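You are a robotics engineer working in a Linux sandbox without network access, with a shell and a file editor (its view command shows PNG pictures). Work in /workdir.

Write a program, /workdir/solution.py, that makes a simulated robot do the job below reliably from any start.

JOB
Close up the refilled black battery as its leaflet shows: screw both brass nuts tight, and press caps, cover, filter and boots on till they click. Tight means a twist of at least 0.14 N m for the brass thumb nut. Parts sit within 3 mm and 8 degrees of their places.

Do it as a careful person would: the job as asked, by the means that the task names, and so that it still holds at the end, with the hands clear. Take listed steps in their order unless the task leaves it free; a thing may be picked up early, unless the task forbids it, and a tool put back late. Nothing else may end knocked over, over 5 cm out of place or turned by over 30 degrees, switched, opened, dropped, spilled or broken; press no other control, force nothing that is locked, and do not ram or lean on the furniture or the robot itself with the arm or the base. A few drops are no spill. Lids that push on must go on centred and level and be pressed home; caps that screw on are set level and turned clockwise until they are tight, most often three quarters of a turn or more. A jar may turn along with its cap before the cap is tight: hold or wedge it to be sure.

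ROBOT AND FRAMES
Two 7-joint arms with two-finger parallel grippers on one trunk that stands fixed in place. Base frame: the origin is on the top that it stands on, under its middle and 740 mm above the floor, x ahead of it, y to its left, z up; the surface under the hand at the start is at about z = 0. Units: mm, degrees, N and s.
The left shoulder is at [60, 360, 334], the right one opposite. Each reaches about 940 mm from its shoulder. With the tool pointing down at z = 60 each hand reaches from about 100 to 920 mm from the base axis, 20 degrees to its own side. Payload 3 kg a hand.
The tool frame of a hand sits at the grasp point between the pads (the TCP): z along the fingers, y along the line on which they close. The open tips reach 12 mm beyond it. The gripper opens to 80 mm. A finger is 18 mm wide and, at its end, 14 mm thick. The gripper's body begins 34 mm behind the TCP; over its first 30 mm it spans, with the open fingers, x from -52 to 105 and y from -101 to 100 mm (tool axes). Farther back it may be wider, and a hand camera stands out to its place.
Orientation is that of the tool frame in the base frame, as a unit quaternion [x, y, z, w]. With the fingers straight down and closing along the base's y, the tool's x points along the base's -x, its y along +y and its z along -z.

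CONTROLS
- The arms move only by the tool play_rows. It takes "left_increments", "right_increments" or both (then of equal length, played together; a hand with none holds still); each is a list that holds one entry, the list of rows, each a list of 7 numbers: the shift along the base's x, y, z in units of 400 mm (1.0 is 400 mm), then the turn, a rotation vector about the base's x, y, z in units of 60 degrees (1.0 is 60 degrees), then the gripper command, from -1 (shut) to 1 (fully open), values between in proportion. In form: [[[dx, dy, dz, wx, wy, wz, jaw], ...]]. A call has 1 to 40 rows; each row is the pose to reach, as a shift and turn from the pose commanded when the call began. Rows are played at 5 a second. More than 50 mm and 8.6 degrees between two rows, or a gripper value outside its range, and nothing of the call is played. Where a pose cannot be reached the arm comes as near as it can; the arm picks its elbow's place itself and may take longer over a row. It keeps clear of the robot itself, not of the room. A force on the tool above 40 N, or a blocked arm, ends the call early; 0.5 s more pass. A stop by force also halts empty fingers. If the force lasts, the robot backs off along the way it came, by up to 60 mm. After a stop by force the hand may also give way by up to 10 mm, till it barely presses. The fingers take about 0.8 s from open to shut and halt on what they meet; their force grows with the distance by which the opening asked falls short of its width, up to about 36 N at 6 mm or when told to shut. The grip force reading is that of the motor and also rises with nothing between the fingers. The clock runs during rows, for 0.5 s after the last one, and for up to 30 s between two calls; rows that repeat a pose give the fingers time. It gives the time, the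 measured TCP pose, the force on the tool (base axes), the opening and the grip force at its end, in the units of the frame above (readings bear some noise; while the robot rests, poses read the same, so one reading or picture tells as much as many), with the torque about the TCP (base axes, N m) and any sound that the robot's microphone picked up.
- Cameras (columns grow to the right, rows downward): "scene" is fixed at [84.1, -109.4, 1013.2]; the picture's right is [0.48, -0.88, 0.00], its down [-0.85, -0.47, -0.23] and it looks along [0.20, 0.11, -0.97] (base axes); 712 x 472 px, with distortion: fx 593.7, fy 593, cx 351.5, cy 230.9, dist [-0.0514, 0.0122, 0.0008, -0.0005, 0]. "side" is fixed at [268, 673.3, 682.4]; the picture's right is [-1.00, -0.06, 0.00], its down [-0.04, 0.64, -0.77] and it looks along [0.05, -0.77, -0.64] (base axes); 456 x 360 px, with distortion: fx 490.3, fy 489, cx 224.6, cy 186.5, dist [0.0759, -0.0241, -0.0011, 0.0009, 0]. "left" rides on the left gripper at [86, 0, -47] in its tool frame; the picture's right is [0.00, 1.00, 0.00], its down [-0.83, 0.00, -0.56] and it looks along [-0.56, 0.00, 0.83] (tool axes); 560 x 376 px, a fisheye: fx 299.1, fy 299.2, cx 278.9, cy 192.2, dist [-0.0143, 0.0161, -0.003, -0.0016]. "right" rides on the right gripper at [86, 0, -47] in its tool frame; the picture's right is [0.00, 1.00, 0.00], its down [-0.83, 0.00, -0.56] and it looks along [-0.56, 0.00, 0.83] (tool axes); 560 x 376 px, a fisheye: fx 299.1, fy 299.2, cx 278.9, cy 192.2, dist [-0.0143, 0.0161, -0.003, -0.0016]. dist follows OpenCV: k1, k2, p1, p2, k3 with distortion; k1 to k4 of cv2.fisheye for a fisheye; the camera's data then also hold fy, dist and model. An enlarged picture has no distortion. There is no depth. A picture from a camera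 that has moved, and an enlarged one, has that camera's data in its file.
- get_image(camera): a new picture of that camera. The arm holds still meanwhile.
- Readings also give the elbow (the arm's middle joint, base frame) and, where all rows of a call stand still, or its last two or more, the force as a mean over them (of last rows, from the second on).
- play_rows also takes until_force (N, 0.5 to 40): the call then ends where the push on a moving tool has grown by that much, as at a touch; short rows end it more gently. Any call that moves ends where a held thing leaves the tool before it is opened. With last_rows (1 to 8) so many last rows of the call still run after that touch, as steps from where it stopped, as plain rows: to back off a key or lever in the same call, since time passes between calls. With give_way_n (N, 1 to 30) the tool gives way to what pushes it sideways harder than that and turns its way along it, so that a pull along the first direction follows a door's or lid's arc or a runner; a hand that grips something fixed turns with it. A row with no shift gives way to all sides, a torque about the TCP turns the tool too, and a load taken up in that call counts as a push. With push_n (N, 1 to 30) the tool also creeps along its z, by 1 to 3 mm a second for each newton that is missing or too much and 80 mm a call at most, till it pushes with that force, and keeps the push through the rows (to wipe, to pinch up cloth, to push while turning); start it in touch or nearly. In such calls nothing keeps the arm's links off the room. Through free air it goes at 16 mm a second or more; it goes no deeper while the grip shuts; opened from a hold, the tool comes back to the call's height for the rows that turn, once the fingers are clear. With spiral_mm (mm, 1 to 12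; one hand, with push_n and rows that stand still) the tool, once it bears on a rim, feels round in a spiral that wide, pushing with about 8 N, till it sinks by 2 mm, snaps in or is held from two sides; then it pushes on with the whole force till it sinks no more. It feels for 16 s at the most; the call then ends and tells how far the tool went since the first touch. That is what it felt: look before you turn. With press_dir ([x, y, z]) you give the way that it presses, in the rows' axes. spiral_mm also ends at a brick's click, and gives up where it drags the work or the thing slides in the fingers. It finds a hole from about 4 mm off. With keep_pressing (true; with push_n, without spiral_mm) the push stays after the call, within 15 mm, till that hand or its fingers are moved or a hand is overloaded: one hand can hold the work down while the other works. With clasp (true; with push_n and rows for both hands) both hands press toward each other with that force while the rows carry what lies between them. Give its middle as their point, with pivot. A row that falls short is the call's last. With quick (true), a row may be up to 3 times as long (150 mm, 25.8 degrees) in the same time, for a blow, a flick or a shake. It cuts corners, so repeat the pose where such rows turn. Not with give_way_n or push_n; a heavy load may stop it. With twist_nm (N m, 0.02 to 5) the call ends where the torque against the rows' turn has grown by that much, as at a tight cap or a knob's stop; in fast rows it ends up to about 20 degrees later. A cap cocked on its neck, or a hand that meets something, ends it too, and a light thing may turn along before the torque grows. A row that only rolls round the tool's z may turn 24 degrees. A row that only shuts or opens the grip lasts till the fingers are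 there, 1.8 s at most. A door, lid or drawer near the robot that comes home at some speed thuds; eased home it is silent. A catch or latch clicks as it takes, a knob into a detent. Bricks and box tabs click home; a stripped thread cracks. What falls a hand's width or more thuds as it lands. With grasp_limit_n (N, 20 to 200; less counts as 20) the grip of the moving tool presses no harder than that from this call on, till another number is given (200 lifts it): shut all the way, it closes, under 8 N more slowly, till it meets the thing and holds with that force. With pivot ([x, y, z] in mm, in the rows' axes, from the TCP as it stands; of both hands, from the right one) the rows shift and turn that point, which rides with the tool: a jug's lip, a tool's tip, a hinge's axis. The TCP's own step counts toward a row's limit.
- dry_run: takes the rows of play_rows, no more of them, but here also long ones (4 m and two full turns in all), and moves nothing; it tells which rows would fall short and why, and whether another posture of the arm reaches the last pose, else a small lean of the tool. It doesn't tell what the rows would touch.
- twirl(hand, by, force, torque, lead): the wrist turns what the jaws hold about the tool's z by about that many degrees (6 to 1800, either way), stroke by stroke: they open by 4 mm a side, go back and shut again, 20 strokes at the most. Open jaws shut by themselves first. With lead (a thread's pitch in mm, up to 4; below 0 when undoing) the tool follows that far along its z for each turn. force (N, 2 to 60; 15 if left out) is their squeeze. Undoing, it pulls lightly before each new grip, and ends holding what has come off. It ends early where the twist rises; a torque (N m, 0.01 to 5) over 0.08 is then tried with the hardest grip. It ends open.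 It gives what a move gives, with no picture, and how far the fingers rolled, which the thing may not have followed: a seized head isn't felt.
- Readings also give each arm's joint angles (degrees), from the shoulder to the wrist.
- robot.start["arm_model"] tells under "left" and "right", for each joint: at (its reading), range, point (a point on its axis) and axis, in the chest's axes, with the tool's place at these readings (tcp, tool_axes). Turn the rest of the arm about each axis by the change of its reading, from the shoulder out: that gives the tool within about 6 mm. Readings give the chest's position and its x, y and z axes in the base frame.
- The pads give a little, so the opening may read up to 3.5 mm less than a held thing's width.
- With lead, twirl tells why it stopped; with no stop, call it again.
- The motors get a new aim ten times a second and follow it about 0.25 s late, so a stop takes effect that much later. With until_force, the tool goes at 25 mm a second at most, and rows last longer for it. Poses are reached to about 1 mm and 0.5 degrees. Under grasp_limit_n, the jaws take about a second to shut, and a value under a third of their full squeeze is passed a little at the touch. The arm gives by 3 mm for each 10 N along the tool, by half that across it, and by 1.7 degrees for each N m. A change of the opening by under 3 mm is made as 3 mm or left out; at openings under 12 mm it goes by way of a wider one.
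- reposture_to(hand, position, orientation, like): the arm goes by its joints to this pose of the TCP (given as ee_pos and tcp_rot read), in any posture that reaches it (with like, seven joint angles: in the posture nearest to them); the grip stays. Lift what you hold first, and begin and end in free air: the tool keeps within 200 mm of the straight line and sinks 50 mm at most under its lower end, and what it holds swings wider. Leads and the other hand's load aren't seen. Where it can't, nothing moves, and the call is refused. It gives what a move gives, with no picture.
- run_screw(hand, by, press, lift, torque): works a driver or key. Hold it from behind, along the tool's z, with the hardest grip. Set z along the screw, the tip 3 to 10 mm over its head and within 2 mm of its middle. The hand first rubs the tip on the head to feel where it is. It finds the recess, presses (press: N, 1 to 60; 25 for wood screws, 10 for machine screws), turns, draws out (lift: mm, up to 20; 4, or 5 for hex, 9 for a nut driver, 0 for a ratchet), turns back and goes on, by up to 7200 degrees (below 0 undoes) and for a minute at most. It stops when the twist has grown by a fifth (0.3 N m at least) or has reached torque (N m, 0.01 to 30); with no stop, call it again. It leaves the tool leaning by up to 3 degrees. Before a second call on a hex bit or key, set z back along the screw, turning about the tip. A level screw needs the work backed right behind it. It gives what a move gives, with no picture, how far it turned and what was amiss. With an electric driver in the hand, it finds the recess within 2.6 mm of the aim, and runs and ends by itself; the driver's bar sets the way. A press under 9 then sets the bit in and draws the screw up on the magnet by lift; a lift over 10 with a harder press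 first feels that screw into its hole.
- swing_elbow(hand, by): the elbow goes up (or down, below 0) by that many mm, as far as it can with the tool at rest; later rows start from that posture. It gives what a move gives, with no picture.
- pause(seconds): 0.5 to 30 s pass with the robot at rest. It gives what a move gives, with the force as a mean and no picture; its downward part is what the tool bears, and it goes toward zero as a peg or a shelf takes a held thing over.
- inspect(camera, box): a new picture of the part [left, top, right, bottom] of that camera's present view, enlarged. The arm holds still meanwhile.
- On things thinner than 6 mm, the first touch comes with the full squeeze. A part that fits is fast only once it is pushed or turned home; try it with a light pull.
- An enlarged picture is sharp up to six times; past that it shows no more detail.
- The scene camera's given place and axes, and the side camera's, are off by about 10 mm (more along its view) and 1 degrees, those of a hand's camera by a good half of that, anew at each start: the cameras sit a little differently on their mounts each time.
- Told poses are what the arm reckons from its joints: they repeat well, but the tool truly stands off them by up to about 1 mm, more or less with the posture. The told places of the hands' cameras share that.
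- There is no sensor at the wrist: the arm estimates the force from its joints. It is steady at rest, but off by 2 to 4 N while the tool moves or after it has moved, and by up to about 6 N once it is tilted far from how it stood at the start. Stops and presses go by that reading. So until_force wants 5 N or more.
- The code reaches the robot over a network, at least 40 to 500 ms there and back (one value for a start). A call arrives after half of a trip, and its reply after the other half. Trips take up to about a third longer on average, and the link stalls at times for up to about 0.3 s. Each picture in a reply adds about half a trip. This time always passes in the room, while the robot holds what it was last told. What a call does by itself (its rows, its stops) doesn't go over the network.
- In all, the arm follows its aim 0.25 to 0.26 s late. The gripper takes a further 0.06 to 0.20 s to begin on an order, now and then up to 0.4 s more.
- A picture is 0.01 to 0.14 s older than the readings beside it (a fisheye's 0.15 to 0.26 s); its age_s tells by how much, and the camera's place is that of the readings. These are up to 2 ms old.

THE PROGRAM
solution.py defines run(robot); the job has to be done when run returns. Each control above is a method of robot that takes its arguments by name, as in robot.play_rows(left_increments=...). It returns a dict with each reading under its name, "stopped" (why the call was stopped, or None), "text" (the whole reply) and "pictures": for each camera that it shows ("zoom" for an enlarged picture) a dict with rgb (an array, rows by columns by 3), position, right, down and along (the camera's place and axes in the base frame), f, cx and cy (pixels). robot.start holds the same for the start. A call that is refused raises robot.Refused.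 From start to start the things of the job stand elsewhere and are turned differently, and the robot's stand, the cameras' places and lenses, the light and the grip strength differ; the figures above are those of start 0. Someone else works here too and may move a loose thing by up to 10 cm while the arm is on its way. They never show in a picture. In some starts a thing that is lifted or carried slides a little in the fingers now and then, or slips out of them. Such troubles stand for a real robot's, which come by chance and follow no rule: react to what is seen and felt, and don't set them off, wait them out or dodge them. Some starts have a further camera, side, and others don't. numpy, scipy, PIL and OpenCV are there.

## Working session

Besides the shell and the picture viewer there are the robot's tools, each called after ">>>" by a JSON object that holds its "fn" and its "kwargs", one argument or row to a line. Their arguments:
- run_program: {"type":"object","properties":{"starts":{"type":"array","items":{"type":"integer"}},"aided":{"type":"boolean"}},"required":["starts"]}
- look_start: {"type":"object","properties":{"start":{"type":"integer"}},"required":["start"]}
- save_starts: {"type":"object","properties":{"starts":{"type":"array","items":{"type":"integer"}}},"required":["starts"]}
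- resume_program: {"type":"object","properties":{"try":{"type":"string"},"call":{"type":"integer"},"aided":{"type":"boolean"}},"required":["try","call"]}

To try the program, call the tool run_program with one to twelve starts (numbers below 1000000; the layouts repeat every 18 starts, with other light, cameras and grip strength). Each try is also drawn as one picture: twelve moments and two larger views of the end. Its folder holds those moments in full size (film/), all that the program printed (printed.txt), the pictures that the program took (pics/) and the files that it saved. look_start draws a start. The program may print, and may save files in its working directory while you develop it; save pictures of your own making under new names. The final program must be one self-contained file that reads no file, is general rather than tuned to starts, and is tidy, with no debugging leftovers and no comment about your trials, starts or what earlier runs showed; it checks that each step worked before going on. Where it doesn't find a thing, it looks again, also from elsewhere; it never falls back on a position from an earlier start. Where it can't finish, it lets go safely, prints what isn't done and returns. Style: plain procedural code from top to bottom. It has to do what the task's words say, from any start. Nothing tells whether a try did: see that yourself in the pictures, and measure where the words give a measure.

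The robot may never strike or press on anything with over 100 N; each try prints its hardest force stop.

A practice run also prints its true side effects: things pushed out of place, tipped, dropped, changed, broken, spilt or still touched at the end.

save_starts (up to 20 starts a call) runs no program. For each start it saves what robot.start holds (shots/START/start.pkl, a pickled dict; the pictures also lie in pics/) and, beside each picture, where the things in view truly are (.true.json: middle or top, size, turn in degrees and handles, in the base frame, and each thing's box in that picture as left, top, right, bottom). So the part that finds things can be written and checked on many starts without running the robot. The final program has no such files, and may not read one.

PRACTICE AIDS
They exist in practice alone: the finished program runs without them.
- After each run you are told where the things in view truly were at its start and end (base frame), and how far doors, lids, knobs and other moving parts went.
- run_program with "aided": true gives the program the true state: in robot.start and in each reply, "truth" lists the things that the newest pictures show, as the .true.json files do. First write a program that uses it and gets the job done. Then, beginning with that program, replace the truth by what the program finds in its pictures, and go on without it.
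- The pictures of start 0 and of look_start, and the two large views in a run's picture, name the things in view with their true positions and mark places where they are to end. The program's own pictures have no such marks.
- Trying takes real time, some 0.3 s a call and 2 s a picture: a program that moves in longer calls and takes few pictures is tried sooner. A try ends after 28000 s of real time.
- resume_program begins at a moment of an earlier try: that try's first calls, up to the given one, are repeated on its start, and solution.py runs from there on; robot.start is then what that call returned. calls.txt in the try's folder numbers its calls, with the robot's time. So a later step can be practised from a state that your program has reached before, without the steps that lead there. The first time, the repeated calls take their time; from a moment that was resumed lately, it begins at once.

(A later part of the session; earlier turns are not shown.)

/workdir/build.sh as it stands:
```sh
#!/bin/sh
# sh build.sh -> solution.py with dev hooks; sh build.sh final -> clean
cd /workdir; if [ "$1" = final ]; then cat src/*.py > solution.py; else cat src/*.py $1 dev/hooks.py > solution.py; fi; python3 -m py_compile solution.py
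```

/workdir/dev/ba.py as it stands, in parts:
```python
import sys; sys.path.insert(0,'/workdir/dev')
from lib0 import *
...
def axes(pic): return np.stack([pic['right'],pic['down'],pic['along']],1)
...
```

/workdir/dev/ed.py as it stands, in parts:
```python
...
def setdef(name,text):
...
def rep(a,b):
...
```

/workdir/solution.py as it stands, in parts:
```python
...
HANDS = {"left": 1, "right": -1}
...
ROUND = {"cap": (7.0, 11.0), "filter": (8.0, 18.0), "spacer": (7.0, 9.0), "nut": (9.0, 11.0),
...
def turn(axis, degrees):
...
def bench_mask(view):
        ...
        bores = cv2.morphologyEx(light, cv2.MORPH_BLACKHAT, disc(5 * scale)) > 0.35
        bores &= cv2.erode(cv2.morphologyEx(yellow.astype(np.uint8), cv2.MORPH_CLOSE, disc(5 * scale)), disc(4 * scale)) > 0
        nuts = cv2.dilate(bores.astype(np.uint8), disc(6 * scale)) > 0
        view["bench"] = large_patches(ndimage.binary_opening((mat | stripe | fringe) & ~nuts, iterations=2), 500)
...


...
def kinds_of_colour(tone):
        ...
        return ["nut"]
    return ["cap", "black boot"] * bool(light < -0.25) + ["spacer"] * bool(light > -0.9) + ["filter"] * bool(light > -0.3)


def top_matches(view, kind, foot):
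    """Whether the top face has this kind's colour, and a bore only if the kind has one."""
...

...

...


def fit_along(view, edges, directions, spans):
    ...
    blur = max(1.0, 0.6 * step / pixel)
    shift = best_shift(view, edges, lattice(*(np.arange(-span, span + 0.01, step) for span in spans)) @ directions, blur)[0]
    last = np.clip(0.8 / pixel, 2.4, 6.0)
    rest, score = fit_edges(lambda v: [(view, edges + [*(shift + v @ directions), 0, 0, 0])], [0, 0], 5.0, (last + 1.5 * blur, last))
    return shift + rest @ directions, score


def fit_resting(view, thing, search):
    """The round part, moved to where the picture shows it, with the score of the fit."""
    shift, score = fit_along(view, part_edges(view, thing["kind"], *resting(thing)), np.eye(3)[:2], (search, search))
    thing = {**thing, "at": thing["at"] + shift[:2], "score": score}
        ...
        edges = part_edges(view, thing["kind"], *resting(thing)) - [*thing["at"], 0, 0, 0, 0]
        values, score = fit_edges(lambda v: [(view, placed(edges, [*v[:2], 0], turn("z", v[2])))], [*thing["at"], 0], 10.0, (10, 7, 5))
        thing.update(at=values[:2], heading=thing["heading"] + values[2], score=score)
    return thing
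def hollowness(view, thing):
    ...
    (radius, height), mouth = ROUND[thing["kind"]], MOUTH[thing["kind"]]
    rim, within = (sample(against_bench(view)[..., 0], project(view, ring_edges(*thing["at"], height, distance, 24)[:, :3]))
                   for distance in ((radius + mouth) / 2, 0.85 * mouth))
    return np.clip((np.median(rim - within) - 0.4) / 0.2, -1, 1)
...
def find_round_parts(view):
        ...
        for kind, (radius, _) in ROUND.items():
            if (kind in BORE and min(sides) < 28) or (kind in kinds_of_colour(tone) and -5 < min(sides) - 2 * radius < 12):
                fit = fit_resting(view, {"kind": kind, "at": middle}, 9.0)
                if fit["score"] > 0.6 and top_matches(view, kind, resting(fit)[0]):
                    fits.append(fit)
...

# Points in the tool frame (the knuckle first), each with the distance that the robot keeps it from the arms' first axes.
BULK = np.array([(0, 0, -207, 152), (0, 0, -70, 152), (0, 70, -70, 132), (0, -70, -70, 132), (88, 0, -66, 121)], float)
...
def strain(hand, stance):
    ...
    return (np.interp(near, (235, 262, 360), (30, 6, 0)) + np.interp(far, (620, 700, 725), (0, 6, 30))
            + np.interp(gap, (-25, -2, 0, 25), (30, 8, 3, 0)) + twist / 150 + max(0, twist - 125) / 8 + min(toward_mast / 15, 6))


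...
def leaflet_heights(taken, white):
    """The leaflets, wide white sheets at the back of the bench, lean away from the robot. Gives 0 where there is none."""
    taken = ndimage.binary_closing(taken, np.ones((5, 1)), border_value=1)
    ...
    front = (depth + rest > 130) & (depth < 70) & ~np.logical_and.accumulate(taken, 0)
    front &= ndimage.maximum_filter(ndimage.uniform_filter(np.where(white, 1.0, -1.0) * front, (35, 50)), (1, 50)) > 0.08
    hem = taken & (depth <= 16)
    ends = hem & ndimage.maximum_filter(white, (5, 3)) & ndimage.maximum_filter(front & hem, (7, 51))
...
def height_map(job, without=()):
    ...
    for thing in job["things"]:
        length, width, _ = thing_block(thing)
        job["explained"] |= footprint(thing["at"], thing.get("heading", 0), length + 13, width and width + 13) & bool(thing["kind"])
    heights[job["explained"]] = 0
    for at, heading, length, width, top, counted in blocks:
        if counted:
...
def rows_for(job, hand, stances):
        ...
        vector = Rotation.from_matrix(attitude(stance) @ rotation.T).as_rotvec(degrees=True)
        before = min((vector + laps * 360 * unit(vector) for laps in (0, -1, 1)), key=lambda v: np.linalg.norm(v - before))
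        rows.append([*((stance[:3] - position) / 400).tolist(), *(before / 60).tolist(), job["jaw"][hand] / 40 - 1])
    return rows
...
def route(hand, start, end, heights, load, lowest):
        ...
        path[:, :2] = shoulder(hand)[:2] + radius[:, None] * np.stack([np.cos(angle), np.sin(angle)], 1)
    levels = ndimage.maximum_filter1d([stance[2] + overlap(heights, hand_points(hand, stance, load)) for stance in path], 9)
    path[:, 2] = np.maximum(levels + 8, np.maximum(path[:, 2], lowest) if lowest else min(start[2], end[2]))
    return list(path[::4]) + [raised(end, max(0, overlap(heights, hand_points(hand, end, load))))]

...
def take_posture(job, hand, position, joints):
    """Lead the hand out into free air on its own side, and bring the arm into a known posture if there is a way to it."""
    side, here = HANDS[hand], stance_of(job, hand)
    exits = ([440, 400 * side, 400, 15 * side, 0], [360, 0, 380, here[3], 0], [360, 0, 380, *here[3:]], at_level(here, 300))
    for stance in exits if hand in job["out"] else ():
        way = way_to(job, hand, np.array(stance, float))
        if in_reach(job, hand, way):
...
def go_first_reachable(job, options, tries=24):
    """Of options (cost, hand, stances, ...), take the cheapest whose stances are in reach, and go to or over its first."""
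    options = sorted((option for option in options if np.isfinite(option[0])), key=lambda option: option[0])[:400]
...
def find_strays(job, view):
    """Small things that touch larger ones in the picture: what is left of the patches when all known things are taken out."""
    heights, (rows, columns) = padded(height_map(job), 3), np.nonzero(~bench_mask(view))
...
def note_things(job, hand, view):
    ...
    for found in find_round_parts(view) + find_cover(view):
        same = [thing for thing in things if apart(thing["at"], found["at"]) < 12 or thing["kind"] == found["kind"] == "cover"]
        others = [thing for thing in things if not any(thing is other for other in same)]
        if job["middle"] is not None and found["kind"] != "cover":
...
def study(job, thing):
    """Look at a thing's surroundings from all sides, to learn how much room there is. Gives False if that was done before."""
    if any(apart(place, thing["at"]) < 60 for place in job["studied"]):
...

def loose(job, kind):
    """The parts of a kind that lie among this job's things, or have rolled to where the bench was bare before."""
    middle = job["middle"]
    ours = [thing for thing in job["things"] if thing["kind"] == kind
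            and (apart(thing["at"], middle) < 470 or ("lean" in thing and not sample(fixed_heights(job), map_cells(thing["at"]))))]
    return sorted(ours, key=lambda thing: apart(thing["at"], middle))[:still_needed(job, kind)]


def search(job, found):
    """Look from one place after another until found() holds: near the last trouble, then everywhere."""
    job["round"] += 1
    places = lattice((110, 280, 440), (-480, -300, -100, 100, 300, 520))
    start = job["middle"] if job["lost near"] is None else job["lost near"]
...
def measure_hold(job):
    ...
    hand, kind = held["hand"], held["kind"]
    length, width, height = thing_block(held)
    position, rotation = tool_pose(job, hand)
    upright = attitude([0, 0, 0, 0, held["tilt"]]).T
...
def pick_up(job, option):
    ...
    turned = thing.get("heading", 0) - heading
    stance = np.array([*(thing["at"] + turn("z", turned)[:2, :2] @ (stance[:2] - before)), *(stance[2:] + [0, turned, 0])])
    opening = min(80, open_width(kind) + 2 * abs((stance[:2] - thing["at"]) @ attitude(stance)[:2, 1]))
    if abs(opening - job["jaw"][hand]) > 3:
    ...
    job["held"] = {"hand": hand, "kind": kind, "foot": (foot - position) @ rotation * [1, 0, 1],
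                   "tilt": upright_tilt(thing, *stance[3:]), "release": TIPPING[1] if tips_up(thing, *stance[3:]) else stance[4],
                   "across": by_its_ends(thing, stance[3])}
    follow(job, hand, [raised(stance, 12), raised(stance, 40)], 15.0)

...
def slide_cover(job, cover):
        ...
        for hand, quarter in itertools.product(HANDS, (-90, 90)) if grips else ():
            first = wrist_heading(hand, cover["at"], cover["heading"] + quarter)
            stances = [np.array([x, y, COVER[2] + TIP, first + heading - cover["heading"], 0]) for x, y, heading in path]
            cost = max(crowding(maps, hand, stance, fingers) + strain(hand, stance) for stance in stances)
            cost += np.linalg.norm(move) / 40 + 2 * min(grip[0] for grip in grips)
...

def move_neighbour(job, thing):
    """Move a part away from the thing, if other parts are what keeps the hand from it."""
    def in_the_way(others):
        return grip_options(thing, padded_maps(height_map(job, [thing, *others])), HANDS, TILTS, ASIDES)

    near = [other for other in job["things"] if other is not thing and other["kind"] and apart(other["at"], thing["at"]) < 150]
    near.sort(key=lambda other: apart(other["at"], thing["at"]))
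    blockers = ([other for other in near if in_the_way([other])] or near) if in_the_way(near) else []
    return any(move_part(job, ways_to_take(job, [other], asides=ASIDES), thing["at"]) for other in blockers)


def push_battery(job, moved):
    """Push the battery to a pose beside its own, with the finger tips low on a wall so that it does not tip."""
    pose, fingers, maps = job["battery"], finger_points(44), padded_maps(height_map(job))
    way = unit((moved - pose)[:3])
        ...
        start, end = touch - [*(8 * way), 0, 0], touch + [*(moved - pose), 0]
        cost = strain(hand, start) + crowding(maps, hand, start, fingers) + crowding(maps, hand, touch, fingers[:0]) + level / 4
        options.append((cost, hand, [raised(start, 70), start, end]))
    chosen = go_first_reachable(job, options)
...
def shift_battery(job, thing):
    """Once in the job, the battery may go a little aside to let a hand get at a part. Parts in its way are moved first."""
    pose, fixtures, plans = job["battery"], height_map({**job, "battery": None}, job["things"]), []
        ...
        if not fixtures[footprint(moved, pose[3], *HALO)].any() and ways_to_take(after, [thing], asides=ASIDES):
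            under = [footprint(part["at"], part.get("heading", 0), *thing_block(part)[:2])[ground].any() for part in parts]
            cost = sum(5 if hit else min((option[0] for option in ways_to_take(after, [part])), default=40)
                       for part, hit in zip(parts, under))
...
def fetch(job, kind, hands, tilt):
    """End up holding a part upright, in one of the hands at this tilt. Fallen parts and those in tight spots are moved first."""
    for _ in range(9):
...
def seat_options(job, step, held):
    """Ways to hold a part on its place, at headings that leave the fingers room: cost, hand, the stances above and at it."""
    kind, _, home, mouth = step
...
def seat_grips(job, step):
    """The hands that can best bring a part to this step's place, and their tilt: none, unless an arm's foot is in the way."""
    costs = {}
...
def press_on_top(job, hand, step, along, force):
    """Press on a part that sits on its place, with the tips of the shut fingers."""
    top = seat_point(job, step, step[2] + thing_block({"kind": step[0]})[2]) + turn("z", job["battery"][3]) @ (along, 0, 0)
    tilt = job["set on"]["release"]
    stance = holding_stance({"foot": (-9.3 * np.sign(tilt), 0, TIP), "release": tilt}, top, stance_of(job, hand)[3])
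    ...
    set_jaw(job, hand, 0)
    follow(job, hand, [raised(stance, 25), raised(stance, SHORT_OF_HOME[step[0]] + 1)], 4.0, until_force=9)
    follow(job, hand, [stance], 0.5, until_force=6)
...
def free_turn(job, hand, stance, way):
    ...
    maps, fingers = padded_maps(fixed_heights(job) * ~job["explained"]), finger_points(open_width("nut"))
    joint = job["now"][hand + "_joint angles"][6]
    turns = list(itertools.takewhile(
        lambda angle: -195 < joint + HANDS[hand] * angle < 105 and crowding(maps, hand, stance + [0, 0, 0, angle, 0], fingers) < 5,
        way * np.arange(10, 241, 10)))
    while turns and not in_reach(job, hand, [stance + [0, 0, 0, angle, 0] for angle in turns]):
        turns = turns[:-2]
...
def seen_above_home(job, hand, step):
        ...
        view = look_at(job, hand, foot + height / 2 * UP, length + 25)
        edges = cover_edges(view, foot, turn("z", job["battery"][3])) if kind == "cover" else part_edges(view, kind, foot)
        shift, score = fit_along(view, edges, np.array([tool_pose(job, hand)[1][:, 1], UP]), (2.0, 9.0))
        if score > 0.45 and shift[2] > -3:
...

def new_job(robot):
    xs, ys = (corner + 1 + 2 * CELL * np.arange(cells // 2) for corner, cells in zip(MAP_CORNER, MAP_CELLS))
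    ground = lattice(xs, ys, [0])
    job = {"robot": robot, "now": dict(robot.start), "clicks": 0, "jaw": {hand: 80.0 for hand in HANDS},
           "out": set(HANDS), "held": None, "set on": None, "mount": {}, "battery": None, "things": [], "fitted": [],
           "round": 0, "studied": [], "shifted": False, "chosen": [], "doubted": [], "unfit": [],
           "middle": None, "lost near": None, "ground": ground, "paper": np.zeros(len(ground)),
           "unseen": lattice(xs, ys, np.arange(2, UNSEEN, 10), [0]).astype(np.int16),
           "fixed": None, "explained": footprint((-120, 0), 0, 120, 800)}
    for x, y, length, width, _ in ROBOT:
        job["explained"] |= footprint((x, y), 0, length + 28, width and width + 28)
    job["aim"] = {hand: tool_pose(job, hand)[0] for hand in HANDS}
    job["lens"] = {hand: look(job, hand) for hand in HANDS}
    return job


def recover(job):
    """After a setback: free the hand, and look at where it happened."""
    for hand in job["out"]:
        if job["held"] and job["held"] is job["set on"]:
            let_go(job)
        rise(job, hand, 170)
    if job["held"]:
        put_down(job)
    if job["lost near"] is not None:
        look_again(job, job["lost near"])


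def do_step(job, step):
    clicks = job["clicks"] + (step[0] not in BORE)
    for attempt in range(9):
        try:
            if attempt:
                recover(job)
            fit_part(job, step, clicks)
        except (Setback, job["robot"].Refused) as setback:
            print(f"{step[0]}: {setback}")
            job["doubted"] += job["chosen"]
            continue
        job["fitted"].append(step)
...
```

```bash
cd /workdir/dev && cp -r ../src /tmp/src_bak6 && cat > /tmp/e.py <<'E'
import sys; sys.path.insert(0,'/workdir/dev')
from ed import *
rep('''        bores &= cv2.erode(cv2.morphologyEx(yellow.astype(np.uint8), cv2.MORPH_CLOSE, disc(5 * scale)), disc(4 * scale)) > 0
''','''        filled = cv2.morphologyEx(yellow.astype(np.uint8), cv2.MORPH_CLOSE, disc(5 * scale))
        bores &= cv2.erode(filled, disc(4 * scale)) > 0
''')
rep('''    return ["cap", "black boot"] * bool(light < -0.25) + ["spacer"] * bool(light > -0.9) + ["filter"] * bool(light > -0.3)
''','''    greys = {"cap": light < -0.25, "black boot": light < -0.25, "spacer": light > -0.9, "filter": light > -0.3}
    return [kind for kind, possible in greys.items() if possible]
''')
setdef('top_matches','''
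def ring_tones(view, at, z, radius, count):
    return sample(against_bench(view), project(view, ring_edges(at[0], at[1], z, radius, count)[:, :3]))


def top_matches(view, kind, at):
    """Whether the top face has this kind's colour, and a bore only if the kind has one."""
    radius, height = ROUND[kind]
    face, middle = (np.median(ring_tones(view, at, height, distance, 16), 0) for distance in (0.76 * radius, 1.3))
    pierced = abs(middle[0] - face[0]) > 0.16
    return kind in kinds_of_colour(face) and pierced == (kind in BORE)
''')
rep('top_matches(view, kind, resting(fit)[0])','top_matches(view, kind, fit["at"])')
rep('''    shift = best_shift(view, edges, lattice(*(np.arange(-span, span + 0.01, step) for span in spans)) @ directions, blur)[0]
''','''    shifts = lattice(*(np.arange(-span, span + 0.01, step) for span in spans)) @ directions
    shift = best_shift(view, edges, shifts, blur)[0]
''')
rep('''0, 0, 0])], [0, 0], 5.0, (last + 1.5 * blur, last))''','''0, 0, 0])],
                            [0, 0], 5.0, (last + 1.5 * blur, last))''')
rep('def fit_resting(view, thing, search):','def fit_resting(view, thing, span):')
rep('(search, search))','(span, span))')
rep('''turn("z", v[2])))], [*thing["at"], 0], 10.0, (10, 7, 5))''','''turn("z", v[2])))],
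                                  [*thing["at"], 0], 10.0, (10, 7, 5))''')
rep('''    rim, within = (sample(against_bench(view)[..., 0], project(view, ring_edges(*thing["at"], height, distance, 24)[:, :3]))
''','''    rim, within = (ring_tones(view, thing["at"], height, distance, 24)[:, 0]
''')
rep('''            if (kind in BORE and min(sides) < 28) or (kind in kinds_of_colour(tone) and -5 < min(sides) - 2 * radius < 12):
''','''            alike = kind in kinds_of_colour(tone) and -5 < min(sides) - 2 * radius < 12
            if alike or (kind in BORE and min(sides) < 28):
''')
rep('''# Points in the tool frame (the knuckle first), each with the distance that the robot keeps it from the arms' first axes.''',
'''# Points in the tool frame (the knuckle first), and how far the robot keeps each from the arms' first axes.''')
rep('''(30, 8, 3, 0)) + twist / 150 + max(0, twist - 125) / 8 + min(toward_mast / 15, 6))''','''(30, 8, 3, 0)) + twist / 150 + max(0, twist - 125) / 8
            + min(toward_mast / 15, 6))''')
rep('''"""The leaflets, wide white sheets at the back of the bench, lean away from the robot. Gives 0 where there is none."""''',
'''"""Leaflets are wide white sheets at the back that lean away from the robot. Gives 0 where there is none."""''')
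rep('''    front &= ndimage.maximum_filter(ndimage.uniform_filter(np.where(white, 1.0, -1.0) * front, (35, 50)), (1, 50)) > 0.08
''','''    whiteness = ndimage.uniform_filter(np.where(white, 1.0, -1.0) * front, (35, 50))
    front &= ndimage.maximum_filter(whiteness, (1, 50)) > 0.08
''')
rep('''        length, width, _ = thing_block(thing)
        job["explained"] |= footprint(thing["at"], thing.get("heading", 0), length + 13, width and width + 13) & bool(thing["kind"])
''','''        length, width, _ = thing_block(thing)
        if thing["kind"]:
            job["explained"] |= footprint(thing["at"], thing.get("heading", 0), length + 13, width and width + 13)
''')
rep('''        before = min((vector + laps * 360 * unit(vector) for laps in (0, -1, 1)), key=lambda v: np.linalg.norm(v - before))
''','''        same_turns = [vector + laps * 360 * unit(vector) for laps in (0, -1, 1)]
        before = min(same_turns, key=lambda other: np.linalg.norm(other - before))
''')
rep('''    levels = ndimage.maximum_filter1d([stance[2] + overlap(heights, hand_points(hand, stance, load)) for stance in path], 9)
    path[:, 2] = np.maximum(levels + 8, np.maximum(path[:, 2], lowest) if lowest else min(start[2], end[2]))
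''','''    levels = [stance[2] + overlap(heights, hand_points(hand, stance, load)) for stance in path]
    least = np.maximum(path[:, 2], lowest) if lowest else min(start[2], end[2])
    path[:, 2] = np.maximum(ndimage.maximum_filter1d(levels, 9) + 8, least)
''')
rep('''"""Lead the hand out into free air on its own side, and bring the arm into a known posture if there is a way to it."""''',
'''"""Lead the hand out into free air on its own side, and bring the arm into a known posture if there is a way."""''')
rep('''    exits = ([440, 400 * side, 400, 15 * side, 0], [360, 0, 380, here[3], 0], [360, 0, 380, *here[3:]], at_level(here, 300))
''','''    exits = ([440, 400 * side, 400, 15 * side, 0], [360, 0, 380, here[3], 0], [360, 0, 380, *here[3:]],
             at_level(here, 300))
''')
rep('''"""Of options (cost, hand, stances, ...), take the cheapest whose stances are in reach, and go to or over its first."""''',
'''"""Of options (cost, hand, stances, ...), take the cheapest that is in reach, and go to or over its first stance."""''')
rep('''"""Small things that touch larger ones in the picture: what is left of the patches when all known things are taken out."""''',
'''"""Small things that touch larger ones in the picture: what is left of the patches without all known things."""''')
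rep('''        same = [thing for thing in things if apart(thing["at"], found["at"]) < 12 or''','''        same = [thing for thing in things
                if apart(thing["at"], found["at"]) < 12 or''')
rep('''"""Look at a thing's surroundings from all sides, to learn how much room there is. Gives False if that was done before."""''',
'''"""Look round a thing from all sides, to learn how much room there is. Gives False if that was done before."""''')
setdef('loose','''
def loose(job, kind):
    """The parts of a kind that lie among this job's things, or have rolled to where the bench was bare before."""
    def distance(thing):
        return apart(thing["at"], job["middle"])

    def rolled(thing):
        return "lean" in thing and not sample(fixed_heights(job), map_cells(thing["at"]))

    ours = [thing for thing in job["things"] if thing["kind"] == kind and (distance(thing) < 470 or rolled(thing))]
    return sorted(ours, key=distance)[:still_needed(job, kind)]
''')
rep('''    stance = np.array([*(thing["at"] + turn("z", turned)[:2, :2] @ (stance[:2] - before)), *(stance[2:] + [0, turned, 0])])
''','''    stance = np.r_[thing["at"] + turn("z", turned)[:2, :2] @ (stance[:2] - before), stance[2:] + [0, turned, 0]]
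''')
rep('''                   "tilt": upright_tilt(thing, *stance[3:]), "release": TIPPING[1] if tips_up(thing, *stance[3:]) else stance[4],
                   "across": by_its_ends(thing, stance[3])}
''','''                   "tilt": upright_tilt(thing, *stance[3:]), "across": by_its_ends(thing, stance[3]),
                   "release": TIPPING[1] if tips_up(thing, *stance[3:]) else stance[4]}
''')
rep('''            first = wrist_heading(hand, cover["at"], cover["heading"] + quarter)
            stances = [np.array([x, y, COVER[2] + TIP, first + heading - cover["heading"], 0]) for x, y, heading in path]
''','''            across = wrist_heading(hand, cover["at"], cover["heading"] + quarter) - cover["heading"]
            stances = [np.array([x, y, COVER[2] + TIP, heading + across, 0]) for x, y, heading in path]
''')
setdef('move_neighbour','''
def move_neighbour(job, thing):
    """Move a part away from the thing, if other parts are what keeps the hand from it."""
    def distance(other):
        return apart(other["at"], thing["at"])

    def free_without(others):
        return grip_options(thing, padded_maps(height_map(job, [thing, *others])), HANDS, TILTS, ASIDES)

    near = [other for other in job["things"] if other is not thing and other["kind"] and distance(other) < 150]
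    blockers = ([other for other in near if free_without([other])] or near) if free_without(near) else []
    return any(move_part(job, ways_to_take(job, [other], asides=ASIDES), thing["at"])
               for other in sorted(blockers, key=distance))
''')
rep('''        cost = strain(hand, start) + crowding(maps, hand, start, fingers) + crowding(maps, hand, touch, fingers[:0]) + level / 4
        options.append((cost, hand, [raised(start, 70), start, end]))''','''        cost = strain(hand, start) + crowding(maps, hand, start, fingers) + crowding(maps, hand, touch, fingers[:0])
        options.append((cost + level / 4, hand, [raised(start, 70), start, end]))''')
rep('''"""Once in the job, the battery may go a little aside to let a hand get at a part. Parts in its way are moved first."""''',
'''"""Once, the battery may go a little aside to let a hand get at a part. Parts in its way are moved first."""''')
rep('''*thing_block(part)[:2])[ground].any() for part in parts]''','''*thing_block(part)[:2])[ground].any()
                     for part in parts]''')
rep('''"""End up holding a part upright, in one of the hands at this tilt. Fallen parts and those in tight spots are moved first."""''',
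'''"""End up holding a part upright in one of the hands at this tilt. One fallen or hemmed in is moved first."""''')
rep('''"""Ways to hold a part on its place, at headings that leave the fingers room: cost, hand, the stances above and at it."""''',
'''"""Ways to hold a part on its place that leave the fingers room: cost, hand, the stances above and at it."""''')
rep('''"""The hands that can best bring a part to this step's place, and their tilt: none, unless an arm's foot is in the way."""''',
'''"""The hands that can best bring a part to its place, and their tilt: none, unless an arm's foot is in the way."""''')
rep('''    top = seat_point(job, step, step[2] + thing_block({"kind": step[0]})[2]) + turn("z", job["battery"][3]) @ (along, 0, 0)
''','''    kind, (x, y), home, _ = step
    top = on_battery(job["battery"], (x + along, y, home + thing_block({"kind": kind})[2]))
''')
rep('SHORT_OF_HOME[step[0]] + 1','SHORT_OF_HOME[kind] + 1')
rep('''    joint = job["now"][hand + "_joint angles"][6]
    turns = list(itertools.takewhile(
        lambda angle: -195 < joint + HANDS[hand] * angle < 105 and crowding(maps, hand, stance + [0, 0, 0, angle, 0], fingers) < 5,
        way * np.arange(10, 241, 10)))
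''','''
    def possible(angle):
        joint = job["now"][hand + "_joint angles"][6] + HANDS[hand] * angle
        return -195 < joint < 105 and crowding(maps, hand, stance + [0, 0, 0, angle, 0], fingers) < 5

    turns = list(itertools.takewhile(possible, way * np.arange(10, 241, 10)))
''')
rep('''        edges = cover_edges(view, foot, turn("z", job["battery"][3])) if kind == "cover" else part_edges(view, kind, foot)
''','''        edges = (cover_edges(view, foot, turn("z", job["battery"][3])) if kind == "cover"
                 else part_edges(view, kind, foot))
''')
rep('''    length, width, height = thing_block(held)
    position, rotation = tool_pose(job, hand)''','''    length, _, height = thing_block(held)
    position, rotation = tool_pose(job, hand)''')
setdef('new_job','''
def new_job(robot):
    """All that the program knows of the robot, the bench and the work so far."""
    xs, ys = (corner + 1 + 2 * CELL * np.arange(cells // 2) for corner, cells in zip(MAP_CORNER, MAP_CELLS))
    ground = lattice(xs, ys, [0])
    space = lattice(xs, ys, np.arange(2, UNSEEN, 10), [0]).astype(np.int16)
    behind = footprint((-120, 0), 0, 120, 800)
    job = {
        "robot": robot,
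        "now": dict(robot.start),  # the latest readings
        "clicks": 0,  # heard so far
        "jaw": {hand: 80.0 for hand in HANDS},  # the openings asked for
        "out": set(HANDS),  # the arms that are not parked
        "mount": {},  # the errors of the hands' cameras
        "battery": None,  # its pose
        "shifted": False,  # whether it has been pushed aside
        "things": [],  # what lies loose on the bench
        "middle": None,  # of the job's parts
        "round": 0,  # of looking: what is seen later replaces what was seen earlier
        "studied": [],  # places looked at from all sides
        "ground": ground,  # points on the bench
        "paper": np.zeros(len(ground)),  # how white each of them looked
        "unseen": space,  # points above the bench that may be taken, each with how often it seemed free
        "fixed": None,  # the heights that follow from these
        "explained": behind,  # the cells in which only known things stand
        "held": None,  # the part in the fingers
        "set on": None,  # the part that is on its place but not yet fast
        "fitted": [],  # the steps done
        "lost near": None,  # where to look first after a setback
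        "chosen": [],  # the option last taken
        "doubted": [],  # those that led to setbacks in this step
        "unfit": [],  # hands and tilts that do not reach this step's place
    }
    for x, y, length, width, _ in ROBOT:
        job["explained"] |= footprint((x, y), 0, length + 28, width and width + 28)
    job["aim"] = {hand: tool_pose(job, hand)[0] for hand in HANDS}
    job["lens"] = {hand: look(job, hand) for hand in HANDS}
    return job
''')
E
python3 /tmp/e.py; cd ..; sh build.sh final; grep -n '.\{121,\}' solution.py; wc -l solution.py; sh build.sh
```

```text
1880 solution.py
```

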